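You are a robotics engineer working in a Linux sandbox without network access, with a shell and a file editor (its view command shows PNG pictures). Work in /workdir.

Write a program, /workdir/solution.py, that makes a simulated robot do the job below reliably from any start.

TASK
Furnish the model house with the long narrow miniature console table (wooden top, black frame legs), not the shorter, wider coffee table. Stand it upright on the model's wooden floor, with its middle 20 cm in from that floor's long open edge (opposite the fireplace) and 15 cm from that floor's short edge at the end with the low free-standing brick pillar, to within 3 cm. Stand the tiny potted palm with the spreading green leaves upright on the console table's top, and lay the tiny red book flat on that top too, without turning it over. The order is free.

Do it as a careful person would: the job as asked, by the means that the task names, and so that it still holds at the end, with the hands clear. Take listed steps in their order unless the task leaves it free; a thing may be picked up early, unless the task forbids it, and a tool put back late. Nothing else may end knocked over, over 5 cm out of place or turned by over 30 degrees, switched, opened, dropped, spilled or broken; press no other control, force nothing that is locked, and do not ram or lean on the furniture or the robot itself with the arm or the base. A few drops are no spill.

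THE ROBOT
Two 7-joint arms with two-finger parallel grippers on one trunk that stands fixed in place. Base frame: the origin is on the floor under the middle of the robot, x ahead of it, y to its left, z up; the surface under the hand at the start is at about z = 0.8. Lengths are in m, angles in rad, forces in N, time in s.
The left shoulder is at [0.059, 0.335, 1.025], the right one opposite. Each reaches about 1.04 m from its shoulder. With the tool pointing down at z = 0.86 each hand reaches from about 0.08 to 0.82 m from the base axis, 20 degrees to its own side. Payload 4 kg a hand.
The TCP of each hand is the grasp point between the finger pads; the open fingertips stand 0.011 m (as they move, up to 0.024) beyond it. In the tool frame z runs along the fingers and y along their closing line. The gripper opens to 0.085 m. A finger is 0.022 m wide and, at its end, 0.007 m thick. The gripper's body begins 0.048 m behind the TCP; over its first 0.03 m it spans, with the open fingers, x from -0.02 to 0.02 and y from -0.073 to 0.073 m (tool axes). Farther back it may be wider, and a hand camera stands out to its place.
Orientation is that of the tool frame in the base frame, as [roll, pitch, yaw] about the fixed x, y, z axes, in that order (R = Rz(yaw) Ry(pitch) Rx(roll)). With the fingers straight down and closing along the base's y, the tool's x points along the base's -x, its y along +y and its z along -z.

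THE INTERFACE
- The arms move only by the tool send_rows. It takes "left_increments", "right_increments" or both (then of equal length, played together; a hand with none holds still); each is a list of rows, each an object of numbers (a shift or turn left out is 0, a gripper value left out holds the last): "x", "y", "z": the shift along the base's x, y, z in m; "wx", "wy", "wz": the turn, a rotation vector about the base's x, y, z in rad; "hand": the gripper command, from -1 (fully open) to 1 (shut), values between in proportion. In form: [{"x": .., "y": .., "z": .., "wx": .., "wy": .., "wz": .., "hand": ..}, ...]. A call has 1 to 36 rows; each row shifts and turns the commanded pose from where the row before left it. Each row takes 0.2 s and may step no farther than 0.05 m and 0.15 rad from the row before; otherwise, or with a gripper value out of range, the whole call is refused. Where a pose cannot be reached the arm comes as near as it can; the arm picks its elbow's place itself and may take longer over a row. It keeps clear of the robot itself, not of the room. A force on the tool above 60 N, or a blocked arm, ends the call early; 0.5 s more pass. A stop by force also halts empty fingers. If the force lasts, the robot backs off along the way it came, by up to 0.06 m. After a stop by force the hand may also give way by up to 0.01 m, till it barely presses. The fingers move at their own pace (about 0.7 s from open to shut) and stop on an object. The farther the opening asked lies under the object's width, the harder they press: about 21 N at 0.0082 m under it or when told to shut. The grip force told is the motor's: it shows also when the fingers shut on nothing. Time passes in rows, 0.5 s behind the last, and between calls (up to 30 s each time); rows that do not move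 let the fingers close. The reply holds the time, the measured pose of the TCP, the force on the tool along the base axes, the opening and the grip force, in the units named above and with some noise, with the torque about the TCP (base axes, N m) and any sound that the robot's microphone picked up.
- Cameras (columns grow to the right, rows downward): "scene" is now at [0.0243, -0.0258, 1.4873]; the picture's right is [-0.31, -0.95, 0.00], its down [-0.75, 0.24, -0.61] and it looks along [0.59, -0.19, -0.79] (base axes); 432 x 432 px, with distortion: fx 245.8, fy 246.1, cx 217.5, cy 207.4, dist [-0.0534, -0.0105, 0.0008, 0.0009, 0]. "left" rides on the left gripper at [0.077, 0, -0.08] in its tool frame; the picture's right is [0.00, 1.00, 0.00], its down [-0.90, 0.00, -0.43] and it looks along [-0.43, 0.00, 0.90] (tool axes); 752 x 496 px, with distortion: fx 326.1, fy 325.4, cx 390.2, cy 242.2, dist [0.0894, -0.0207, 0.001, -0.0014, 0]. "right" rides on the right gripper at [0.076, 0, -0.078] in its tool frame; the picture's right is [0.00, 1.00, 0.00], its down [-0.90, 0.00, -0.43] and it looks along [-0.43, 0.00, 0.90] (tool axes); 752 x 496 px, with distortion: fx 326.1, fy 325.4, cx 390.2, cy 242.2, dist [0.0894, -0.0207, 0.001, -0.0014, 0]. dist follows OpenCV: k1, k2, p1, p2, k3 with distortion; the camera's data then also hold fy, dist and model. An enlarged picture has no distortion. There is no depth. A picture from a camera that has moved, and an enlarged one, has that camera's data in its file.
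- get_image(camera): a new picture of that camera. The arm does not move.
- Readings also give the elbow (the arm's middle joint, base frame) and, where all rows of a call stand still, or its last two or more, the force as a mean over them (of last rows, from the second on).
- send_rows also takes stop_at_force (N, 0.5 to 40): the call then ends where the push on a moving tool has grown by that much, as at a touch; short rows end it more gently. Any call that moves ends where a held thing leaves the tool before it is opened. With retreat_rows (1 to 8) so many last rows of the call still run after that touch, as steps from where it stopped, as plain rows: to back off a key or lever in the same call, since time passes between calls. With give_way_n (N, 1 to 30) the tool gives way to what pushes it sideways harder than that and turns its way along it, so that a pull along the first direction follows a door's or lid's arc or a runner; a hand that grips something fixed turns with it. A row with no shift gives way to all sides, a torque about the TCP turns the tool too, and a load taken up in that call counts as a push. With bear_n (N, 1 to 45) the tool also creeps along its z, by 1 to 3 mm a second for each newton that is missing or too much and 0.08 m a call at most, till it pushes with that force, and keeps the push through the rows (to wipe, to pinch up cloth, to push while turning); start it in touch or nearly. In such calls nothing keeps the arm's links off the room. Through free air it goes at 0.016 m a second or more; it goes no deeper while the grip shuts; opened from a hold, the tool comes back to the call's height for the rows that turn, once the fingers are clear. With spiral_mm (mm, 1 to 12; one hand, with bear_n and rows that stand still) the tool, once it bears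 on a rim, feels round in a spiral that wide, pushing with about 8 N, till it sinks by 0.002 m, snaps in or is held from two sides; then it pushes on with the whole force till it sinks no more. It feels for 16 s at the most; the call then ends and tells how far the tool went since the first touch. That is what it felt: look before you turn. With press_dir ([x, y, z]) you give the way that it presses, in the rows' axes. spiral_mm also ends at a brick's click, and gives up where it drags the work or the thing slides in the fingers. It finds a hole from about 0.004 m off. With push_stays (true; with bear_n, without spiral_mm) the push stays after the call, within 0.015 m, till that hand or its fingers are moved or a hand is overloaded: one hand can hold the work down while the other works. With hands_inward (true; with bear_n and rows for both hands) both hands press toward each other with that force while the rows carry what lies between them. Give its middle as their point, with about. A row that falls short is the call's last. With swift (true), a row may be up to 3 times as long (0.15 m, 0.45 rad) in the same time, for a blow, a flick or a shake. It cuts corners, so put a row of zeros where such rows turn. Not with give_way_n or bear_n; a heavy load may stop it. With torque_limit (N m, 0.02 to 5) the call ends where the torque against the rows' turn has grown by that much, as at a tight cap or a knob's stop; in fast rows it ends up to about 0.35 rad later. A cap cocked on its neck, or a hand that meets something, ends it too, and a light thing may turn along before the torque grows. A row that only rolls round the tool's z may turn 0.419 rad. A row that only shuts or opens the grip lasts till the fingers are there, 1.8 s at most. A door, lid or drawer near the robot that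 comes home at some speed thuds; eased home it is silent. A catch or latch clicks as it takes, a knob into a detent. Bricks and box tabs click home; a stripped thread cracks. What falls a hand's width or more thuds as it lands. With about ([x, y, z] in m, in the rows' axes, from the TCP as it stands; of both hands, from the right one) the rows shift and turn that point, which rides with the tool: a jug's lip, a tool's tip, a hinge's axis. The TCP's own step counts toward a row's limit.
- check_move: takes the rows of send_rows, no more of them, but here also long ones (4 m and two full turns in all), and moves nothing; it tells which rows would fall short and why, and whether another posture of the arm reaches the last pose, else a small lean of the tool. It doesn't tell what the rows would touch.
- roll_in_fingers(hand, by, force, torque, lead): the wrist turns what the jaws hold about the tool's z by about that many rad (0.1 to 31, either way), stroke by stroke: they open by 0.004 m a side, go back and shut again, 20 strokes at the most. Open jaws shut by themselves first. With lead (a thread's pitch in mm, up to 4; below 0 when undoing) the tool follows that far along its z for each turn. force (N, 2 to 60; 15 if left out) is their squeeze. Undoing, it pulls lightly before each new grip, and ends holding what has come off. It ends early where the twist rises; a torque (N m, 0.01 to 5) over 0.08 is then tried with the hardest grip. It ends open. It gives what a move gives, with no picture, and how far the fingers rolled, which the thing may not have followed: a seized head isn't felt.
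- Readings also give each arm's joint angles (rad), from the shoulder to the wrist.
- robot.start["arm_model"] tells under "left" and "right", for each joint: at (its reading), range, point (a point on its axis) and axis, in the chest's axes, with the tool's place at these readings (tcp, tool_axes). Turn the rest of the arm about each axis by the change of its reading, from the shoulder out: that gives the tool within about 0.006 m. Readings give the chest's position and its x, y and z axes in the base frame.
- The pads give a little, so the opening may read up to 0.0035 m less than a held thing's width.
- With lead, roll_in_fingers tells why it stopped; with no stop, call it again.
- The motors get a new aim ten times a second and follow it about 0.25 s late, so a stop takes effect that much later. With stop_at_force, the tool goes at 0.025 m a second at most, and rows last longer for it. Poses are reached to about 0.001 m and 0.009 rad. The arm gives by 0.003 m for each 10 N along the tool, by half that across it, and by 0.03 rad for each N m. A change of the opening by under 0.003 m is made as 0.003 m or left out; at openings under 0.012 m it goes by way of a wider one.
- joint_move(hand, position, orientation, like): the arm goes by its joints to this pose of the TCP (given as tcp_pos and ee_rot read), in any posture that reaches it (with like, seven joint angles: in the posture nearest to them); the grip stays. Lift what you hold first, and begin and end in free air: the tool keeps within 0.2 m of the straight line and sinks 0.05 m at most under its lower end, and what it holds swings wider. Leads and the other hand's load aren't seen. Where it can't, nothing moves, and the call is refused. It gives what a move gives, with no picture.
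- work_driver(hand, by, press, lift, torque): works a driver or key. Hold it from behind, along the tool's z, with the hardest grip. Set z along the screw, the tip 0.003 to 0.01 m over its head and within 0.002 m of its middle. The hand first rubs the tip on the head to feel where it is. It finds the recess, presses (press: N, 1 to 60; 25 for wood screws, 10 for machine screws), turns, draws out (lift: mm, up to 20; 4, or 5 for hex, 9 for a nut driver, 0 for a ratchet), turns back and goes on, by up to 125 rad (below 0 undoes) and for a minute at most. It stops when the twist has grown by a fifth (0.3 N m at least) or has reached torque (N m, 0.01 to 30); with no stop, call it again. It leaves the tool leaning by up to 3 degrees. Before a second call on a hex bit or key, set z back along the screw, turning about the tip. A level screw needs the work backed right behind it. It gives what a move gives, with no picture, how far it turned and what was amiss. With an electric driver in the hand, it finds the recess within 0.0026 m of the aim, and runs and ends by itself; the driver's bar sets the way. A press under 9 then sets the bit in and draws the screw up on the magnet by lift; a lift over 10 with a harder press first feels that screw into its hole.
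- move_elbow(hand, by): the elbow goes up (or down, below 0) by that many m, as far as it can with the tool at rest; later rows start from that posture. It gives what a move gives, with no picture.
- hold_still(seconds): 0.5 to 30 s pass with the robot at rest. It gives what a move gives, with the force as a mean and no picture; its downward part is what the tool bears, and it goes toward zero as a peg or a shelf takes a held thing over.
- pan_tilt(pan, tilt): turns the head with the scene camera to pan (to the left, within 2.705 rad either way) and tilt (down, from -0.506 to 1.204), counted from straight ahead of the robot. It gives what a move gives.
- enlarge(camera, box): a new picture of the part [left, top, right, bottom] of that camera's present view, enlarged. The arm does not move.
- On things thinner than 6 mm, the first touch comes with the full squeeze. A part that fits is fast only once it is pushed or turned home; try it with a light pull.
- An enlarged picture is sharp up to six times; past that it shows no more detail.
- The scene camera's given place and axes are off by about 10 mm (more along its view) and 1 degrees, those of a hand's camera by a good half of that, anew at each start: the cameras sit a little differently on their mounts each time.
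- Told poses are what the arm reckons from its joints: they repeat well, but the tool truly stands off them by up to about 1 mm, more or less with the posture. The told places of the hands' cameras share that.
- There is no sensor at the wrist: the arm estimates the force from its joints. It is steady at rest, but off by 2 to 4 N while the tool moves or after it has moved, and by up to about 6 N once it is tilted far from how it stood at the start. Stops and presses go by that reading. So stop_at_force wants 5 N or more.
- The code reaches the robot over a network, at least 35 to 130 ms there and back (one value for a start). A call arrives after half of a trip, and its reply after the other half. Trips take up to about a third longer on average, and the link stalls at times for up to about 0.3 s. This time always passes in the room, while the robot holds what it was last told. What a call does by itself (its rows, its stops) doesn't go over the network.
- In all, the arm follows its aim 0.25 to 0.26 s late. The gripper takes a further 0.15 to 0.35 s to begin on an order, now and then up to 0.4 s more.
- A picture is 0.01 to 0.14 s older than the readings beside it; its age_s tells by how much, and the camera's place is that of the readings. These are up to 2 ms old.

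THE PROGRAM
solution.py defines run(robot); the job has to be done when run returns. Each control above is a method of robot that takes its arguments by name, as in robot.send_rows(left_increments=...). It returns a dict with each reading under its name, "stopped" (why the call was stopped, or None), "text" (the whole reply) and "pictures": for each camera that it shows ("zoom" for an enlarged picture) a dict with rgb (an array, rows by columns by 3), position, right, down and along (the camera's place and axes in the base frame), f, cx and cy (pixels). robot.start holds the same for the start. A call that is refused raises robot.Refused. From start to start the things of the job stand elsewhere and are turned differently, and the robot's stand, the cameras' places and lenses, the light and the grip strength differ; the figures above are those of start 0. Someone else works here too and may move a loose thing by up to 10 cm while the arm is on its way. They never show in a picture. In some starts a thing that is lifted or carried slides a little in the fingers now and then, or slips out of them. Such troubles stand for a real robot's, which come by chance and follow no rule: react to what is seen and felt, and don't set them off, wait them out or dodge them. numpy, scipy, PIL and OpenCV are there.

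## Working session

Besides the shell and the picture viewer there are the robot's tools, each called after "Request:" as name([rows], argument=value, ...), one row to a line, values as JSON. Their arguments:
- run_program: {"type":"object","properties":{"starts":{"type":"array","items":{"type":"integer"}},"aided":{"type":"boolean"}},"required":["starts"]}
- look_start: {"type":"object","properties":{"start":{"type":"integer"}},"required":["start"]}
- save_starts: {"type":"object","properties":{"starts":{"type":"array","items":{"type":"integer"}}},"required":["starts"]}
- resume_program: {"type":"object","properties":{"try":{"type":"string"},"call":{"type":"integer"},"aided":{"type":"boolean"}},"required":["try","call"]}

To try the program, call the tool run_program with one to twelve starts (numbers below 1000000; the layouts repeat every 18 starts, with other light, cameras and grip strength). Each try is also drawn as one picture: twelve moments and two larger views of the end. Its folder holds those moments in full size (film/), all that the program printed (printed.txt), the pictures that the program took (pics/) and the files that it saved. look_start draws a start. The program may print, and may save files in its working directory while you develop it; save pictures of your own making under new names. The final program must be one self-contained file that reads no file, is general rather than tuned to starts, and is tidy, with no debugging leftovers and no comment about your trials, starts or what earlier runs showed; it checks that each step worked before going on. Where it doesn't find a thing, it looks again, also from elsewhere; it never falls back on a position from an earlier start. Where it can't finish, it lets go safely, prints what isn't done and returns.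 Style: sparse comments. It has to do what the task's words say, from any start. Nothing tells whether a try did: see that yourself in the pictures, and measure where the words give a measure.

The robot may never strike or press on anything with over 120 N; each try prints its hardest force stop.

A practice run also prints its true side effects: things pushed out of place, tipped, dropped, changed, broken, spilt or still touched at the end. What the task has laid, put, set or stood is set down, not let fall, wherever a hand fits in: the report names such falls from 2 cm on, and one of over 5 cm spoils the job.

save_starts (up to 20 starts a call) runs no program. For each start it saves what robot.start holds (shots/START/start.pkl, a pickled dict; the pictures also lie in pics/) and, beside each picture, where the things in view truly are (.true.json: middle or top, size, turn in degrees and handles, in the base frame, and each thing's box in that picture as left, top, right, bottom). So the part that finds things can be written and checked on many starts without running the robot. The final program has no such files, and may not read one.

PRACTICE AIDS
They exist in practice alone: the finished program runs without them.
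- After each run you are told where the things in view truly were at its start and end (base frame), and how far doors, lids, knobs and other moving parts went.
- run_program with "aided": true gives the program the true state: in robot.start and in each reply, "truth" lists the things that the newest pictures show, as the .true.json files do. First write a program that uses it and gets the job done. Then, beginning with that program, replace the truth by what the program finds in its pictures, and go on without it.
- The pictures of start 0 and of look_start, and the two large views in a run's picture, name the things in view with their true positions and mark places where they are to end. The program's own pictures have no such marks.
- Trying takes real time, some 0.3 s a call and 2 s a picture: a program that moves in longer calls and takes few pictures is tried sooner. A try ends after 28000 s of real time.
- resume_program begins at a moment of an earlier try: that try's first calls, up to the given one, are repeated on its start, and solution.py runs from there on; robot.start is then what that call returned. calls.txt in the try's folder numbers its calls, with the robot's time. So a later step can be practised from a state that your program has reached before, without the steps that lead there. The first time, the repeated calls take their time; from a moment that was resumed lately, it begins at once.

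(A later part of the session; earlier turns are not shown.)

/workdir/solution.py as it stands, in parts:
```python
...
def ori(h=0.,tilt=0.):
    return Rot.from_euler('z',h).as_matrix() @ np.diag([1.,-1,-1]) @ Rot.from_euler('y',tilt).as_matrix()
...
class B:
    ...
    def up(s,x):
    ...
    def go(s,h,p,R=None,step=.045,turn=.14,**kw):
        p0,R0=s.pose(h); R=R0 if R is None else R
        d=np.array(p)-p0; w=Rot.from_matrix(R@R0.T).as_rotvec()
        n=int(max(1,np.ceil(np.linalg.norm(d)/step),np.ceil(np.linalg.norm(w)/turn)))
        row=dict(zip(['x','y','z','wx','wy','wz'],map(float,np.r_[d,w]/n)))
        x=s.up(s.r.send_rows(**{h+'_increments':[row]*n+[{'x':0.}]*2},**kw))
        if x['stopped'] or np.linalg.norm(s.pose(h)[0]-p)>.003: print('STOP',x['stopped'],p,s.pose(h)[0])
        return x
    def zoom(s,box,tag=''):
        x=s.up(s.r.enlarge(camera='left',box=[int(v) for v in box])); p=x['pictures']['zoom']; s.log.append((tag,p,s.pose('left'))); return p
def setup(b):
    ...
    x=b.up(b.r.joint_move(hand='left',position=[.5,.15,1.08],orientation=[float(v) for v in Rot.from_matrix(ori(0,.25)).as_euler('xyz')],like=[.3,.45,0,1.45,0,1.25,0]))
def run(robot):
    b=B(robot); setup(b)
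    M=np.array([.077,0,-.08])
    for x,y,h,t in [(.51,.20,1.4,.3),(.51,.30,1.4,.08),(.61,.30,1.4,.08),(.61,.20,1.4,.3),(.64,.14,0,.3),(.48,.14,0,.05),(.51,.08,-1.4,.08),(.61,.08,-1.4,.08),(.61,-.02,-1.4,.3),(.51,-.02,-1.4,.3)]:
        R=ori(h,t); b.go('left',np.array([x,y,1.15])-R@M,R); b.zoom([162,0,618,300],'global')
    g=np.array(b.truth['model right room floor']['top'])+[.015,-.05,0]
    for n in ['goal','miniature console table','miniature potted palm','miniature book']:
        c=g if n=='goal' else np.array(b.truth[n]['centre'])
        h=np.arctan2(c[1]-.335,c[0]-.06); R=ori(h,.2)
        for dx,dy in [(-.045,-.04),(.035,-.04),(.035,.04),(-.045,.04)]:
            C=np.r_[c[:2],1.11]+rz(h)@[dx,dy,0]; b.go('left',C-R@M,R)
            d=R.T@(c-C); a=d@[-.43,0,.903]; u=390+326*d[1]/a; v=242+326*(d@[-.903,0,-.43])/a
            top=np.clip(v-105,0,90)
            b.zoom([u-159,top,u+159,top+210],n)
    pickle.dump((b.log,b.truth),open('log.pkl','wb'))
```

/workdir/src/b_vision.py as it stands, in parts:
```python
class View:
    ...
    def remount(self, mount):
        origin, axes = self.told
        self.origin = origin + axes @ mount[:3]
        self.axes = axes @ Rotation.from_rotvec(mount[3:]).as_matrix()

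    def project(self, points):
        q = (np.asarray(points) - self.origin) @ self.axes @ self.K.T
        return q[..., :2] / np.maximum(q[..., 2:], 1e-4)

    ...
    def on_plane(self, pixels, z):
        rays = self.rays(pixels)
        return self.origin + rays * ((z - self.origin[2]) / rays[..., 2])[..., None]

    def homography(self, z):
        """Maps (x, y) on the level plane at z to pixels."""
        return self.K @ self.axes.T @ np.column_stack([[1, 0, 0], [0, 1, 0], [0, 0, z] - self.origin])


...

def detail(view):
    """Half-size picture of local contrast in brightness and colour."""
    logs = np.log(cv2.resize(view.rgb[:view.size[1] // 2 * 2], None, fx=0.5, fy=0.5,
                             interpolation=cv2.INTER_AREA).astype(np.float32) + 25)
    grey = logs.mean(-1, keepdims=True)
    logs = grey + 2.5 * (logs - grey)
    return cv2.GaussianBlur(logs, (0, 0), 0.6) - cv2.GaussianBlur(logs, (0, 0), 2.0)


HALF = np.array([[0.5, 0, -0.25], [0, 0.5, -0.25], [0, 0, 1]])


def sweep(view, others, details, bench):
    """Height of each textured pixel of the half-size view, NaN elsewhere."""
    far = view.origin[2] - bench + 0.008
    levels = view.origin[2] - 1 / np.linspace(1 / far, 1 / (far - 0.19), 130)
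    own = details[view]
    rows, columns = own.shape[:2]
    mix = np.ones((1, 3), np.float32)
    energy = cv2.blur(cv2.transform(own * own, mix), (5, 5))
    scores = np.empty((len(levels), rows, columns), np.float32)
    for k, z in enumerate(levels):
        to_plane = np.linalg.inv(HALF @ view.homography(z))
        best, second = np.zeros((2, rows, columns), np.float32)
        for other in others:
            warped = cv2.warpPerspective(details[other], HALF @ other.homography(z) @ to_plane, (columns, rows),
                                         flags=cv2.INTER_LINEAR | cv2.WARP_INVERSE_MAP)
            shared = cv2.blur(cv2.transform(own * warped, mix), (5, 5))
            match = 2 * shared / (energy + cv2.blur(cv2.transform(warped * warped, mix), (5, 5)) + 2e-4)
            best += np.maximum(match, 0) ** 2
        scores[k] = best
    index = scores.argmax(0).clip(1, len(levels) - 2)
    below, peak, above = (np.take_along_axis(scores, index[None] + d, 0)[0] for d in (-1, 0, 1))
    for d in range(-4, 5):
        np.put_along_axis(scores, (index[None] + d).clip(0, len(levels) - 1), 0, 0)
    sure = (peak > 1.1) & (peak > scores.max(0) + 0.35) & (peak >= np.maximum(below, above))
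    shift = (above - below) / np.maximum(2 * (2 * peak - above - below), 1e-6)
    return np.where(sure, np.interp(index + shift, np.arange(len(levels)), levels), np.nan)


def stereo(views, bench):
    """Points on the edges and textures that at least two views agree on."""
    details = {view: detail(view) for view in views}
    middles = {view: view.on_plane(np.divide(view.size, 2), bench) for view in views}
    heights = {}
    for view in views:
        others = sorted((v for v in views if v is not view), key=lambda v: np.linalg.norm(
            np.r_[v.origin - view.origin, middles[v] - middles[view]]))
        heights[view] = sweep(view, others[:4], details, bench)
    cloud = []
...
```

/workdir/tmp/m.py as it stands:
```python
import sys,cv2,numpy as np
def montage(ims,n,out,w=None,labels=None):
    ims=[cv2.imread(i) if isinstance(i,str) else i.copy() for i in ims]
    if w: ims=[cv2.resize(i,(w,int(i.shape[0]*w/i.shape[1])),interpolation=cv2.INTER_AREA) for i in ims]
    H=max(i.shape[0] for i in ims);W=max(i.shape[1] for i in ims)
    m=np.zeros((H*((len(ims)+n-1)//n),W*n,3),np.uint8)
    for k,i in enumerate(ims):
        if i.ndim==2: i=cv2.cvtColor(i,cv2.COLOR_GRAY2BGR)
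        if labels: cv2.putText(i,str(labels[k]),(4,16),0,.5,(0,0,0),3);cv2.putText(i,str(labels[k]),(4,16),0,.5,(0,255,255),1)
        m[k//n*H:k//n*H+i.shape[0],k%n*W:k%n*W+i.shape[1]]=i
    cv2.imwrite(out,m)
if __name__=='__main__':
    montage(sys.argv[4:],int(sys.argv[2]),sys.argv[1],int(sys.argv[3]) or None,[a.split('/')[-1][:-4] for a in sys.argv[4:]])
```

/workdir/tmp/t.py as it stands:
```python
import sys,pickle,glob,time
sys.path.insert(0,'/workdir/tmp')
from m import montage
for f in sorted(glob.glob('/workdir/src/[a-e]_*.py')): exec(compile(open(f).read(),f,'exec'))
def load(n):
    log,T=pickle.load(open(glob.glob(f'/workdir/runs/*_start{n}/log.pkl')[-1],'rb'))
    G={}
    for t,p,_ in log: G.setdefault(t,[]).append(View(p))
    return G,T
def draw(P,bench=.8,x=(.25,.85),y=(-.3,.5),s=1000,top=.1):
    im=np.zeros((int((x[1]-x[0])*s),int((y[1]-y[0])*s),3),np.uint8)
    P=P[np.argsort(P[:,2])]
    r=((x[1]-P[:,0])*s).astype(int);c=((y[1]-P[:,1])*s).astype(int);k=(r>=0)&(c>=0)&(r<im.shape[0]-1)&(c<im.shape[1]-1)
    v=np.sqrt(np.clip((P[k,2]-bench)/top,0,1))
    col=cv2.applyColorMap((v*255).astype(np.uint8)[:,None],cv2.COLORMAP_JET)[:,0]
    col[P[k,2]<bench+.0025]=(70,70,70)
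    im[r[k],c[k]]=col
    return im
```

View /workdir/tmp/v.png

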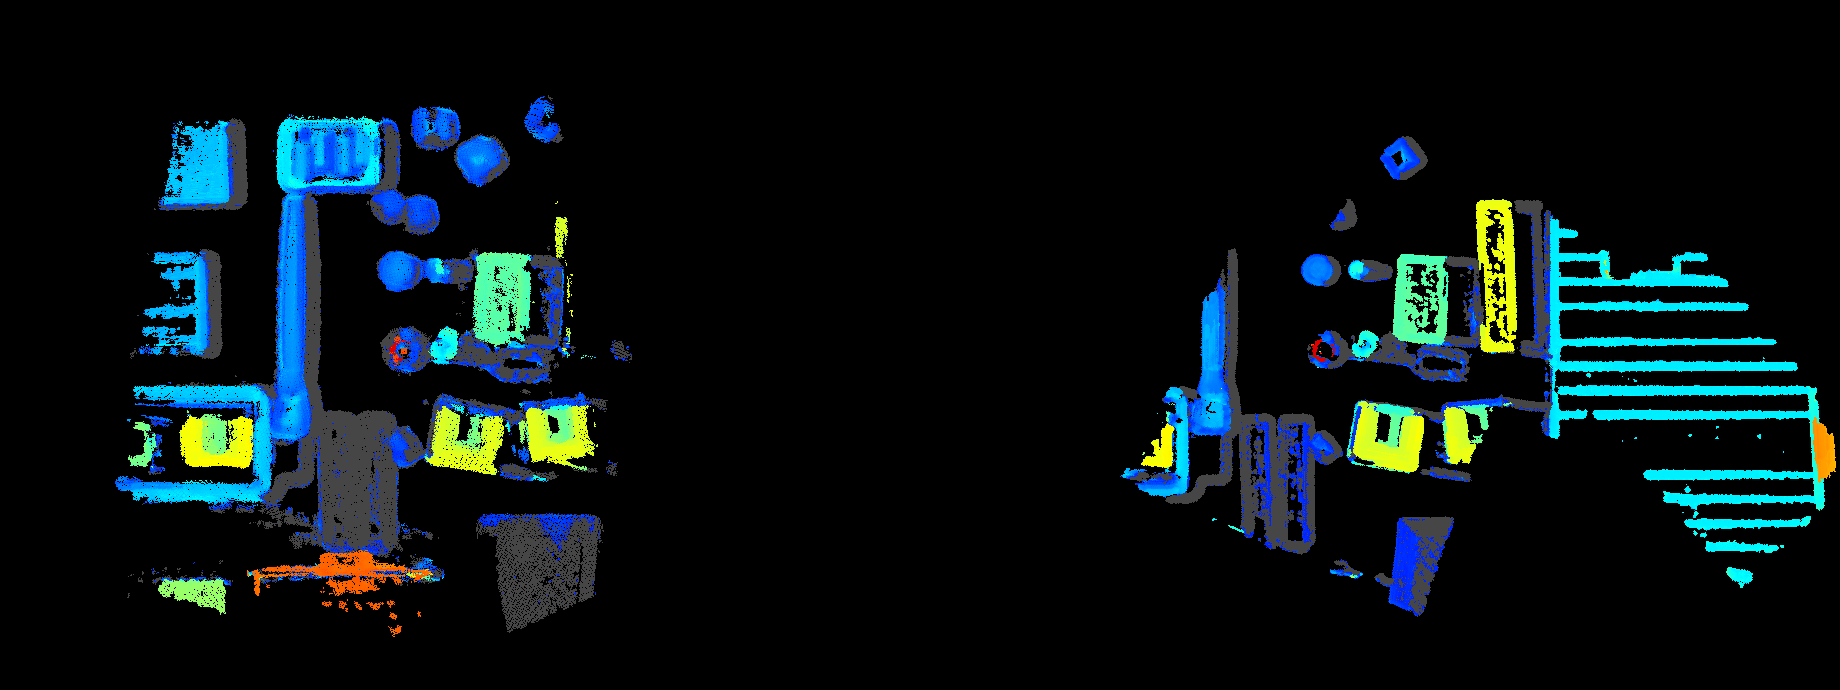

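```bash
cd /workdir; python3 - <<'E'
s=open('src/b_vision.py').read()
a=s.index('def detail(view)'); s=s[:a]
s+='''HALF = np.array([[0.5, 0, -0.25], [0, 0.5, -0.25], [0, 0, 1]])
SUM = np.ones((1, 3), np.float32)


def detail(view):
    """Local contrast in brightness and colour at half size, and the pixels that lie on edges."""
    small = cv2.resize(view.rgb[:view.size[1] // 2 * 2], None, fx=0.5, fy=0.5, interpolation=cv2.INTER_AREA)
    logs = np.log(small.astype(np.float32) + 25)
    grey = logs.mean(-1, keepdims=True)
    logs = cv2.GaussianBlur(grey + 2.5 * (logs - grey), (0, 0), 0.6)
    dx, dy = (np.int16(cv2.Sobel(logs, -1, *order) * 125) for order in ((1, 0), (0, 1)))
    return logs - cv2.GaussianBlur(logs, (0, 0), SIG), cv2.Canny(dx, dy, LO, HI, L2gradient=True) > 0


def sweep(view, others, details, bench):
    """Height of each edge pixel of the half-size view; NaN where the other views leave it in doubt."""
    far = view.origin[2] - bench + 0.008
    levels = view.origin[2] - 1 / np.linspace(1 / far, 1 / (far - 0.19), 130)
    own, edges = details[view]
    index = np.flatnonzero(edges)

    def window(image):
        return cv2.GaussianBlur(cv2.transform(image, SUM), (5, 5), WIN).ravel()[index]

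    energy = window(own * own) + 1e-4
    matches = np.empty((len(others), len(levels), len(index)), np.float32)
    for k, z in enumerate(levels):
        to_plane = np.linalg.inv(HALF @ view.homography(z))
        for j, other in enumerate(others):
            warped = cv2.warpPerspective(details[other][0], HALF @ other.homography(z) @ to_plane, edges.shape[::-1],
                                         flags=cv2.INTER_LINEAR | cv2.WARP_INVERSE_MAP)
            matches[j, k] = 2 * window(own * warped) / (energy + window(warped * warped))
    scores = (matches.clip(0) ** 2).sum(0)
    best = scores.argmax(0).clip(1, len(levels) - 2)
    below, peak, above = (scores[best + d, np.arange(len(index))] for d in (-1, 0, 1))
    rival = np.where(abs(np.arange(len(levels))[:, None] - best) > 4, scores, 0).max(0)
    sure = (peak > PEAK) & (peak > rival + GAP) & (peak >= np.maximum(below, above))
    shift = (above - below) / np.maximum(2 * (2 * peak - above - below), 1e-6)
    height = np.full(edges.shape, np.nan, np.float32)
    height.flat[index[sure]] = np.interp(best + shift, np.arange(len(levels)), levels)[sure]
    return height


def stereo(views, bench):
    """Points on the edges that at least two views agree on."""
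    details = {view: detail(view) for view in views}
    middles = {view: view.on_plane(np.divide(view.size, 2), bench) for view in views}
    heights = {}
    for view in views:
        others = sorted((v for v in views if v is not view), key=lambda v: np.linalg.norm(
            np.r_[v.origin - view.origin, middles[v] - middles[view]]))
        heights[view] = sweep(view, others[:4], details, bench)
    cloud = []
    for view, height in heights.items():
        rows, columns = np.nonzero(np.isfinite(height))
        cloud.append(view.on_plane(np.column_stack([columns, rows]) * 2 + 0.5, height[rows, columns]))
    trees = [spatial.cKDTree(points) for points in cloud]
    votes = [sum(np.isfinite(tree.query(points, distance_upper_bound=NEAR)[0]) for tree in trees) for points in cloud]
    return np.vstack(cloud)[np.concatenate(votes) >= VOTES]
SIG,LO,HI,WIN,PEAK,GAP,NEAR,VOTES=1.5,20,40,1.2,1.0,.2,.002,2
'''
open('src/b_vision.py','w').write(s)
E
cat > tmp/a.py <<'E'
from t import *
import t as TT
M=pickle.load(open('/workdir/tmp/M.pkl','rb'))
ims=[]
for n in [36,42,45]:
    G,T=load(n)
    for k in G:
        for v in G[k]: v.remount(M[n])
    c=np.array(T['miniature floor lamp']['centre'])
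    t=time.time();P=stereo(G['global'],.8);print(time.time()-t,len(P))
    Q=np.vstack([stereo(G[k],.8) for k in G if k!='global']);print(time.time()-t,len(Q))
    ims+=[draw(X,x=(c[0]-.13,c[0]+.13),y=(c[1]-.28,c[1]+.12),s=1500) for X in (P,Q)]
montage([cv2.dilate(i,np.ones((2,2))) for i in ims[::2]+ims[1::2]],3,'/workdir/tmp/v.png')
E
cd tmp; python3 a.py
```

```text
10.452643632888794 55980
21.09352993965149 89110
9.67949891090393 46231
19.923847675323486 85143
10.3457190990448 46365
20.912027835845947 74961
```

View /workdir/tmp/v.png

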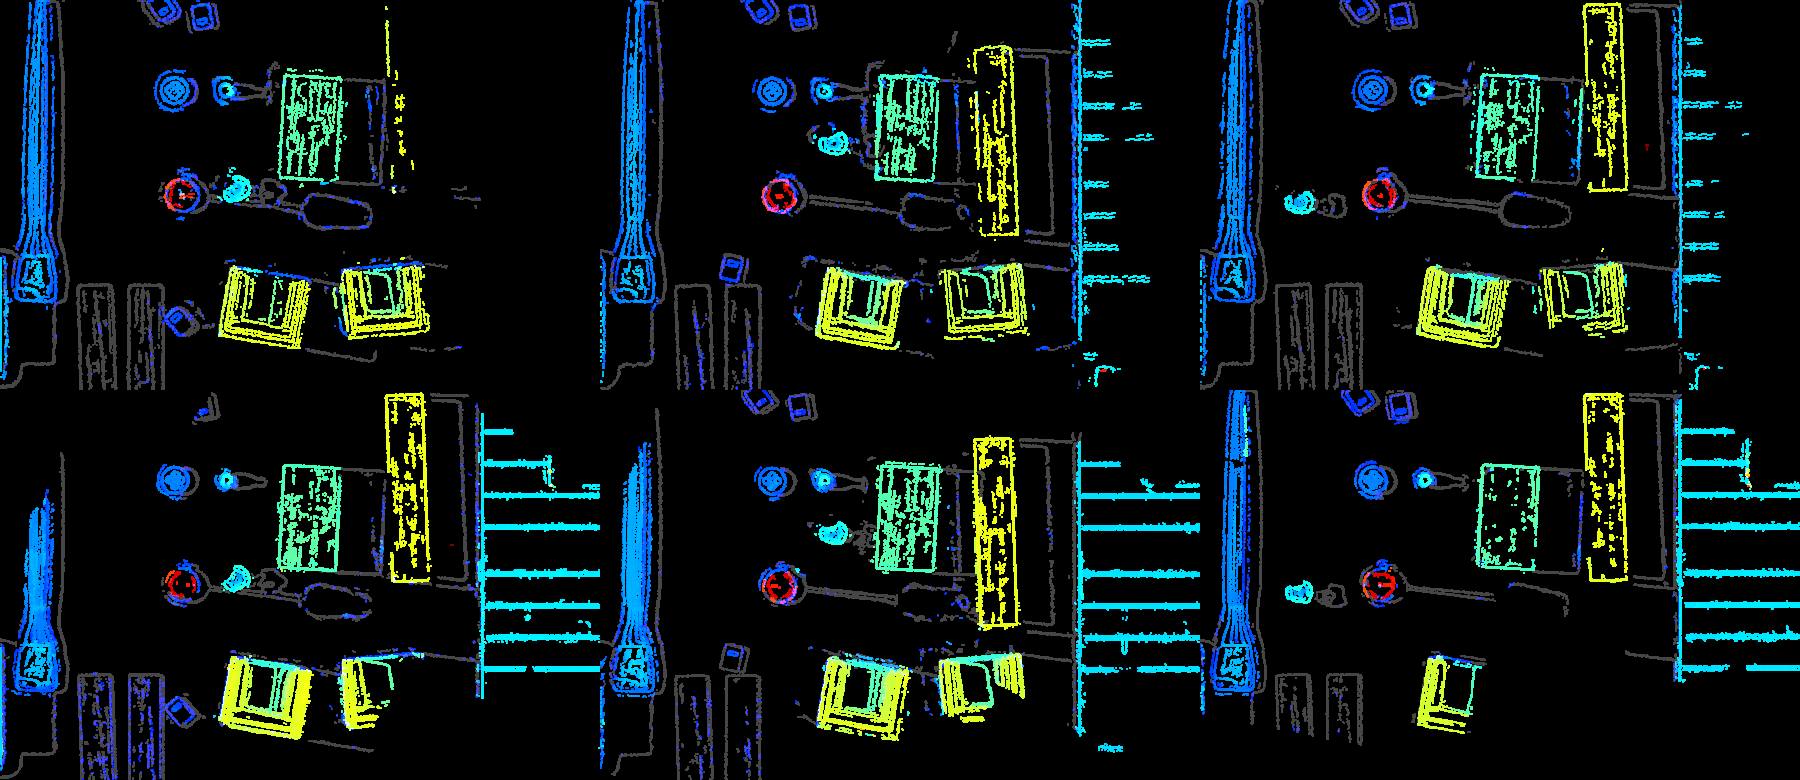

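```bash
cd /workdir; cat > tmp/a.py <<'E'
from t import *
M=pickle.load(open('/workdir/tmp/M.pkl','rb'))
A=[];B=[];C=[];D=[]
def chroma(rgb):
    l=np.log(cv2.GaussianBlur(rgb,(0,0),.8).astype(np.float32)+12); return l[...,0]-l[...,1],l[...,1]-l[...,2]
for n in M:
    G,T=load(n); out=[n]
    for name,L,dz in [('miniature potted palm',A,.004),('miniature book',B,.001)]:
        v=G[name][1]; v.remount(M[n]); c=np.array(T[name]['centre'])+[0,0,dz]
        u=v.project(c); crop=cv2.getRectSubPix(v.rgb,(80,80),tuple(map(float,u)))
        a,b=chroma(crop); a0,b0=(np.median(x) for x in chroma(v.rgb))
        if L is A: k=a-a0<-.25; out+=['bg',round(a0,2),round(b0,2),'palm',np.percentile(a[k],[10,50,90]).round(2),np.percentile(b[k],[10,50,90]).round(2)]
        else: k=np.hypot(*(np.mgrid[:80,:80]-39.5))<12; out+=['book',np.percentile(a[k],[30,50,90]).round(2),np.percentile(b[k],[10,50,70]).round(2)]
        im=cv2.resize(crop,None,fx=2.5,fy=2.5,interpolation=cv2.INTER_CUBIC)[...,::-1].copy(); cv2.drawMarker(im,(100,100),(255,0,0),0,8); L.append(im)
    print(*out)
montage(A+B,9,'/workdir/tmp/v.png')
E
cd tmp; python3 a.py
```

```text
36 bg 0.17 0.27 palm [-0.18 -0.11 -0.08] [0.75 1.23 1.37] book [0.71 0.76 0.78] [0.07 0.08 0.16]
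37 bg 0.14 0.16 palm [-0.15 -0.12 -0.11] [1.12 1.28 1.38] book [0.67 0.69 0.71] [0.   0.01 0.02]
39 bg 0.18 0.21 palm [-0.12 -0.09 -0.08] [0.88 1.26 1.32] book [0.71 0.75 0.82] [0.06 0.08 0.12]
40 bg 0.17 0.24 palm [-0.15 -0.12 -0.09] [0.83 1.25 1.42] book [0.76 0.77 0.79] [0.03 0.05 0.07]
41 bg 0.22 0.32 palm [-0.15 -0.09 -0.04] [0.6  1.23 1.41] book [0.83 0.85 0.87] [0.05 0.07 0.09]
42 bg 0.18 0.24 palm [-0.23 -0.16 -0.1 ] [0.37 0.94 1.21] book [0.72 0.76 0.78] [-0.03  0.    0.09]
43 bg 0.12 0.22 palm [-0.21 -0.16 -0.14] [0.7  1.16 1.33] book [0.71 0.73 0.81] [0.   0.03 0.08]
44 bg 0.17 0.23 palm [-0.14 -0.1  -0.08] [1.1  1.35 1.45] book [0.75 0.77 0.78] [0.08 0.09 0.1 ]
45 bg 0.13 0.21 palm [-0.17 -0.14 -0.12] [0.85 1.24 1.35] book [0.71 0.73 0.75] [0.04 0.05 0.08]
```

View /workdir/tmp/v.png

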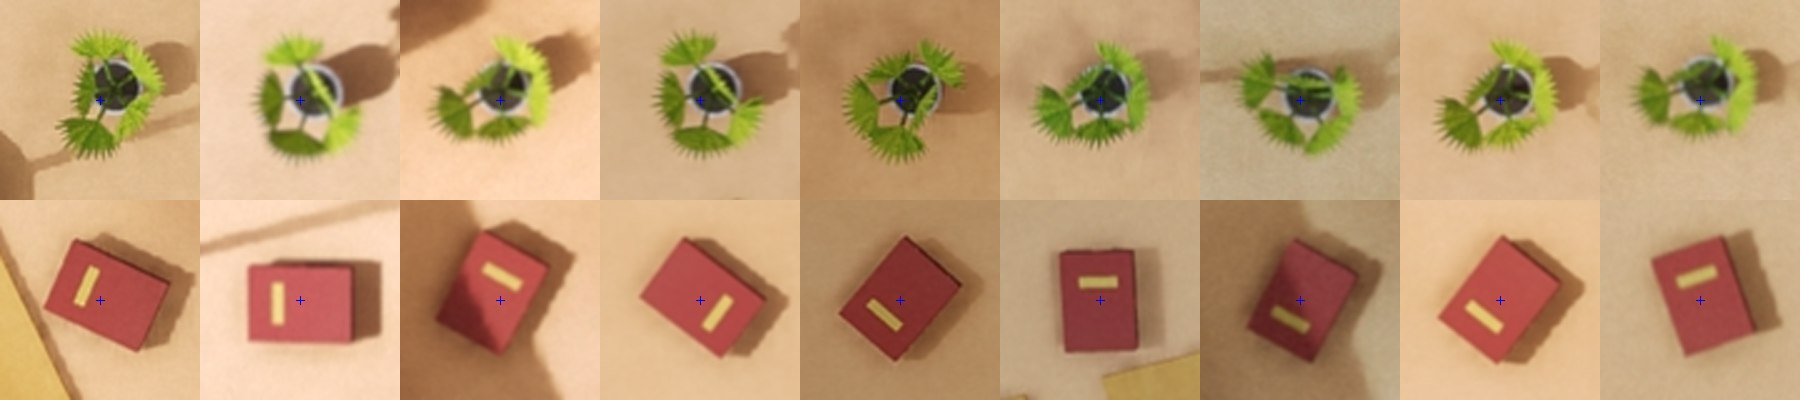

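```bash
cd /workdir; python3 - <<'E'
s=open('solution.py').read()
s=s[:s.index('def run(robot)')]
open('tmp/base2.py','w').write(s)
s+='''
def run(robot):
    b=B(robot); setup(b); N='miniature potted palm'
    def see():
        x=b.up(robot.get_image(camera='left')); t=b.truth[N]; return np.array(t['centre']),t['yaw'],t['tilt']
    def hand(w): return b.up(robot.send_rows(left_increments=[{'hand':1-2*w/.085}]))
    def squeeze():
        for w in (.022,.019,.016,.013):
            x=hand(w)
            if x['left_gripper_force']>8: break
        return x['left_width'],x['left_gripper_force']
    b.go('left',[.52,.25,1.0],ori(0)); c,yaw,_=see()
    h=np.radians(yaw-20); hand(.028); b.go('left',[c[0],c[1],.95],ori(h)); b.go('left',[c[0],c[1],.826],step=.02); squeeze()
    b.go('left',[c[0],c[1],.95],step=.02); b.go('left',[.48,-.05,.95],ori(-.7),step=.02); b.go('left',[.48,-.05,.8385],step=.02); hand(.03)
    b.go('left',[.48,-.05,.875],step=.02)
    for k,rel in enumerate(range(0,360,15)):
        c,yaw,tilt=see()
        if tilt>20: break
        h=(np.radians(yaw+rel)-np.pi/2+.7+np.pi/2)%np.pi-np.pi/2-.7
        z=.838 if rel<180 else .845
        b.go('left',[c[0],c[1],.875],ori(h)); b.zoom([270,130,510,290],('hover',rel,c,yaw))
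        b.go('left',[c[0],c[1],z],step=.02); w=squeeze(); b.go('left',[c[0],c[1],z+.012],step=.01)
        c2,yaw2,tilt2=see(); b.zoom([310,240,470,345],('held',rel,c2,yaw2,tilt2))
        b.go('left',[c[0],c[1],z+.0003],step=.006); hand(.03); b.go('left',[c[0],c[1],.875],step=.02)
        print(rel,w,'twist',(yaw2-yaw+180)%360-180,'tilt',tilt2,((c2-c-[0,0,.012])@ori(h)*1e3).round())
    pickle.dump((b.log,b.truth),open('log.pkl','wb'))
'''
open('solution.py','w').write(s)
E
```

```text
(no output)
```

Request:
run_program(starts=[20], aided=true)

```text
start 20: the program ran to its end; ended at 272 s after 244 calls; force stops 0; side effects: palm tipped; palm was dropped, not set down; picture: runs/009_start20/film.png
truly, at the start (base frame, m): miniature console table middle [0.557, 0.082, 0.818], turned 92.0 degrees; model right room floor top [0.435, -0.05, 0.812], turned 90.0 degrees; miniature potted palm middle [0.517, 0.291, 0.811], turned 74.0 degrees; miniature console top top [0.557, 0.082, 0.837], turned 92.0 degrees; miniature book middle [0.473, 0.162, 0.802], turned -39.0 degrees; miniature floor lamp middle [0.495, 0.25, 0.841], turned 90.0 degrees; miniature box tree middle [0.303, -0.213, 0.928], turned 90.0 degrees; miniature armchair middle [0.42, 0.195, 0.818], turned 170.0 degrees; soft dusting brush middle [0.525, 0.346, 0.805], turned 179.0 degrees; floor veneer strip middle [0.38, 0.275, 0.801], turned -180.0 degrees; floor veneer strip middle [0.38, 0.307, 0.801], turned -178.0 degrees; miniature fruit bowl middle [0.565, 0.255, 0.804], turned 90.0 degrees; miniature vase middle [0.565, 0.22, 0.808], turned 90.0 degrees; miniature coffee table middle [0.54, 0.165, 0.81], turned 87.0 degrees; resin armchair print middle [0.415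, 0.411, 0.822], turned -180.0 degrees; miniature armchair middle [0.425, 0.115, 0.818], turned -175.0 degrees
truly, at the end (base frame, m): miniature console table middle [0.557, 0.082, 0.818], turned 92.0 degrees; model right room floor top [0.435, -0.05, 0.812], turned 90.0 degrees; miniature potted palm middle [0.47, -0.059, 0.82], turned -18.0 degrees; miniature console top top [0.557, 0.082, 0.837], turned 92.0 degrees; miniature grey sofa middle [0.456, -0.205, 0.832], turned 94.0 degrees; miniature armchair middle [0.425, 0.115, 0.818], turned -175.0 degrees; miniature coffee table middle [0.54, 0.165, 0.81], turned 87.0 degrees; model house middle [0.45, -0.31, 1.006], turned 90.0 degrees; miniature cushion middle [0.668, 0.092, 0.804], turned 102.0 degrees; miniature armchair middle [0.42, 0.195, 0.818], turned 170.0 degrees; miniature rug middle [0.276, 0.138, 0.801], its own corners [[0.346, 0.083, 0.801], [0.347, 0.182, 0.801], [0.208, 0.19, 0.801], [0.207, 0.092, 0.801]], 100% lying open; miniature vase middle [0.565, 0.22, 0.808], turned 90.0 degrees; miniature floor lamp middle [0.495, 0.25, 0.841], turned 90.0 degrees; miniature fruit bowl middle [0.565, 0.255, 0.804], turned 90.0 degrees; floor veneer strip middle [0.38, 0.275, 0.801], turned -180.0 degrees; floor veneer strip middle [0.38, 0.307, 0.801], turned -178.0 degrees
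0 (0.0199, 18.8) twist 0.0 tilt 0 [ 0.  0. -1.]
15 (0.0199, 19.3) twist 0.0 tilt 0 [ 0.  1. -1.]
30 (0.0189, 18.0) twist -1.0 tilt 0 [1. 1. 1.]
45 (0.0171, 19.8) twist -1.0 tilt 1 [-1.  2. -0.]
60 (0.0164, 19.1) twist -3.0 tilt 1 [ 0.  1. -0.]
75 (0.0164, 18.1) twist 0.0 tilt 0 [ 0.  0. -0.]
90 (0.0164, 18.1) twist 4.0 tilt 0 [1. 0. 1.]
105 (0.0185, 18.2) twist 1.0 tilt 0 [0. 0. 1.]
120 (0.0189, 20.7) twist 1.0 tilt 0 [-0.  1.  1.]
135 (0.0199, 19.4) twist 1.0 tilt 0 [-0.  1.  1.]
150 (0.0196, 17.9) twist 0.0 tilt 0 [ 1.  1. -0.]
165 (0.0196, 19.8) twist 1.0 tilt 0 [-1. -1. -0.]
180 (0.0203, 17.8) twist 0.0 tilt 0 [0. 1. 1.]
195 (0.0199, 18.9) twist 0.0 tilt 0 [ 1. -0.  1.]
210 (0.0189, 20.2) twist -1.0 tilt 0 [ 1.  1. -0.]
STOP stopped in row 1 (left hand): the held thing left the tool; the commanded pose is now the measured one [np.float64(0.475), np.float64(-0.058), 0.857] [ 0.4746 -0.0578  0.8494]
225 (0.0175, 32.6) twist 0.0 tilt 1 [1. 2. 9.]
STOP stopped in row 4 (left hand): the held thing left the tool; the commanded pose is now the measured one [np.float64(0.474), np.float64(-0.06), 0.857] [ 0.474  -0.0599  0.8567]
240 (0.0168, 19.2) twist -7.0 tilt 57 [  6.  -1. -54.]
```

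```bash
cd /workdir; cat > tmp/a.py <<'E'
from t import *
log,T=pickle.load(open('/workdir/runs/009_start20/log.pkl','rb'))
H=[(t,p) for t,p,_ in log if t[0]=='held']; V=[(t,p) for t,p,_ in log if t[0]=='hover']
sel=[H[i] for i in (0,3,5,8,12,14,15,16)]+[V[i] for i in (0,5,15,16)]
montage([p['rgb'][...,::-1].copy() for t,p in sel],4,'/workdir/tmp/v.png',460,[t[:2] for t,p in sel])
E
cd tmp; python3 a.py; tail -32 ../runs/009_start20/calls.txt | tr '\n' ';'
```

```text
213 241.1 s enlarge;214 242.8 s send_rows;215 244.0 s send_rows;216 245.4 s send_rows;217 245.5 s get_image;218 246.9 s send_rows;219 247.1 s enlarge;220 248.5 s send_rows;221 249.7 s send_rows;222 251.1 s send_rows;223 252.4 s send_rows;224 253.2 s send_rows;225 253.3 s get_image;226 253.4 s enlarge;227 254.7 s send_rows;228 255.9 s send_rows;229 257.4 s send_rows;230 257.5 s get_image;231 258.9 s send_rows;232 259.0 s enlarge;233 260.5 s send_rows;234 261.5 s send_rows;235 262.8 s send_rows;236 264.2 s send_rows;237 265.4 s send_rows;238 267.1 s send_rows;239 267.3 s get_image;240 267.4 s enlarge;241 268.8 s send_rows;242 270.3 s send_rows;243 271.7 s send_rows;244 271.8 s get_image;
```

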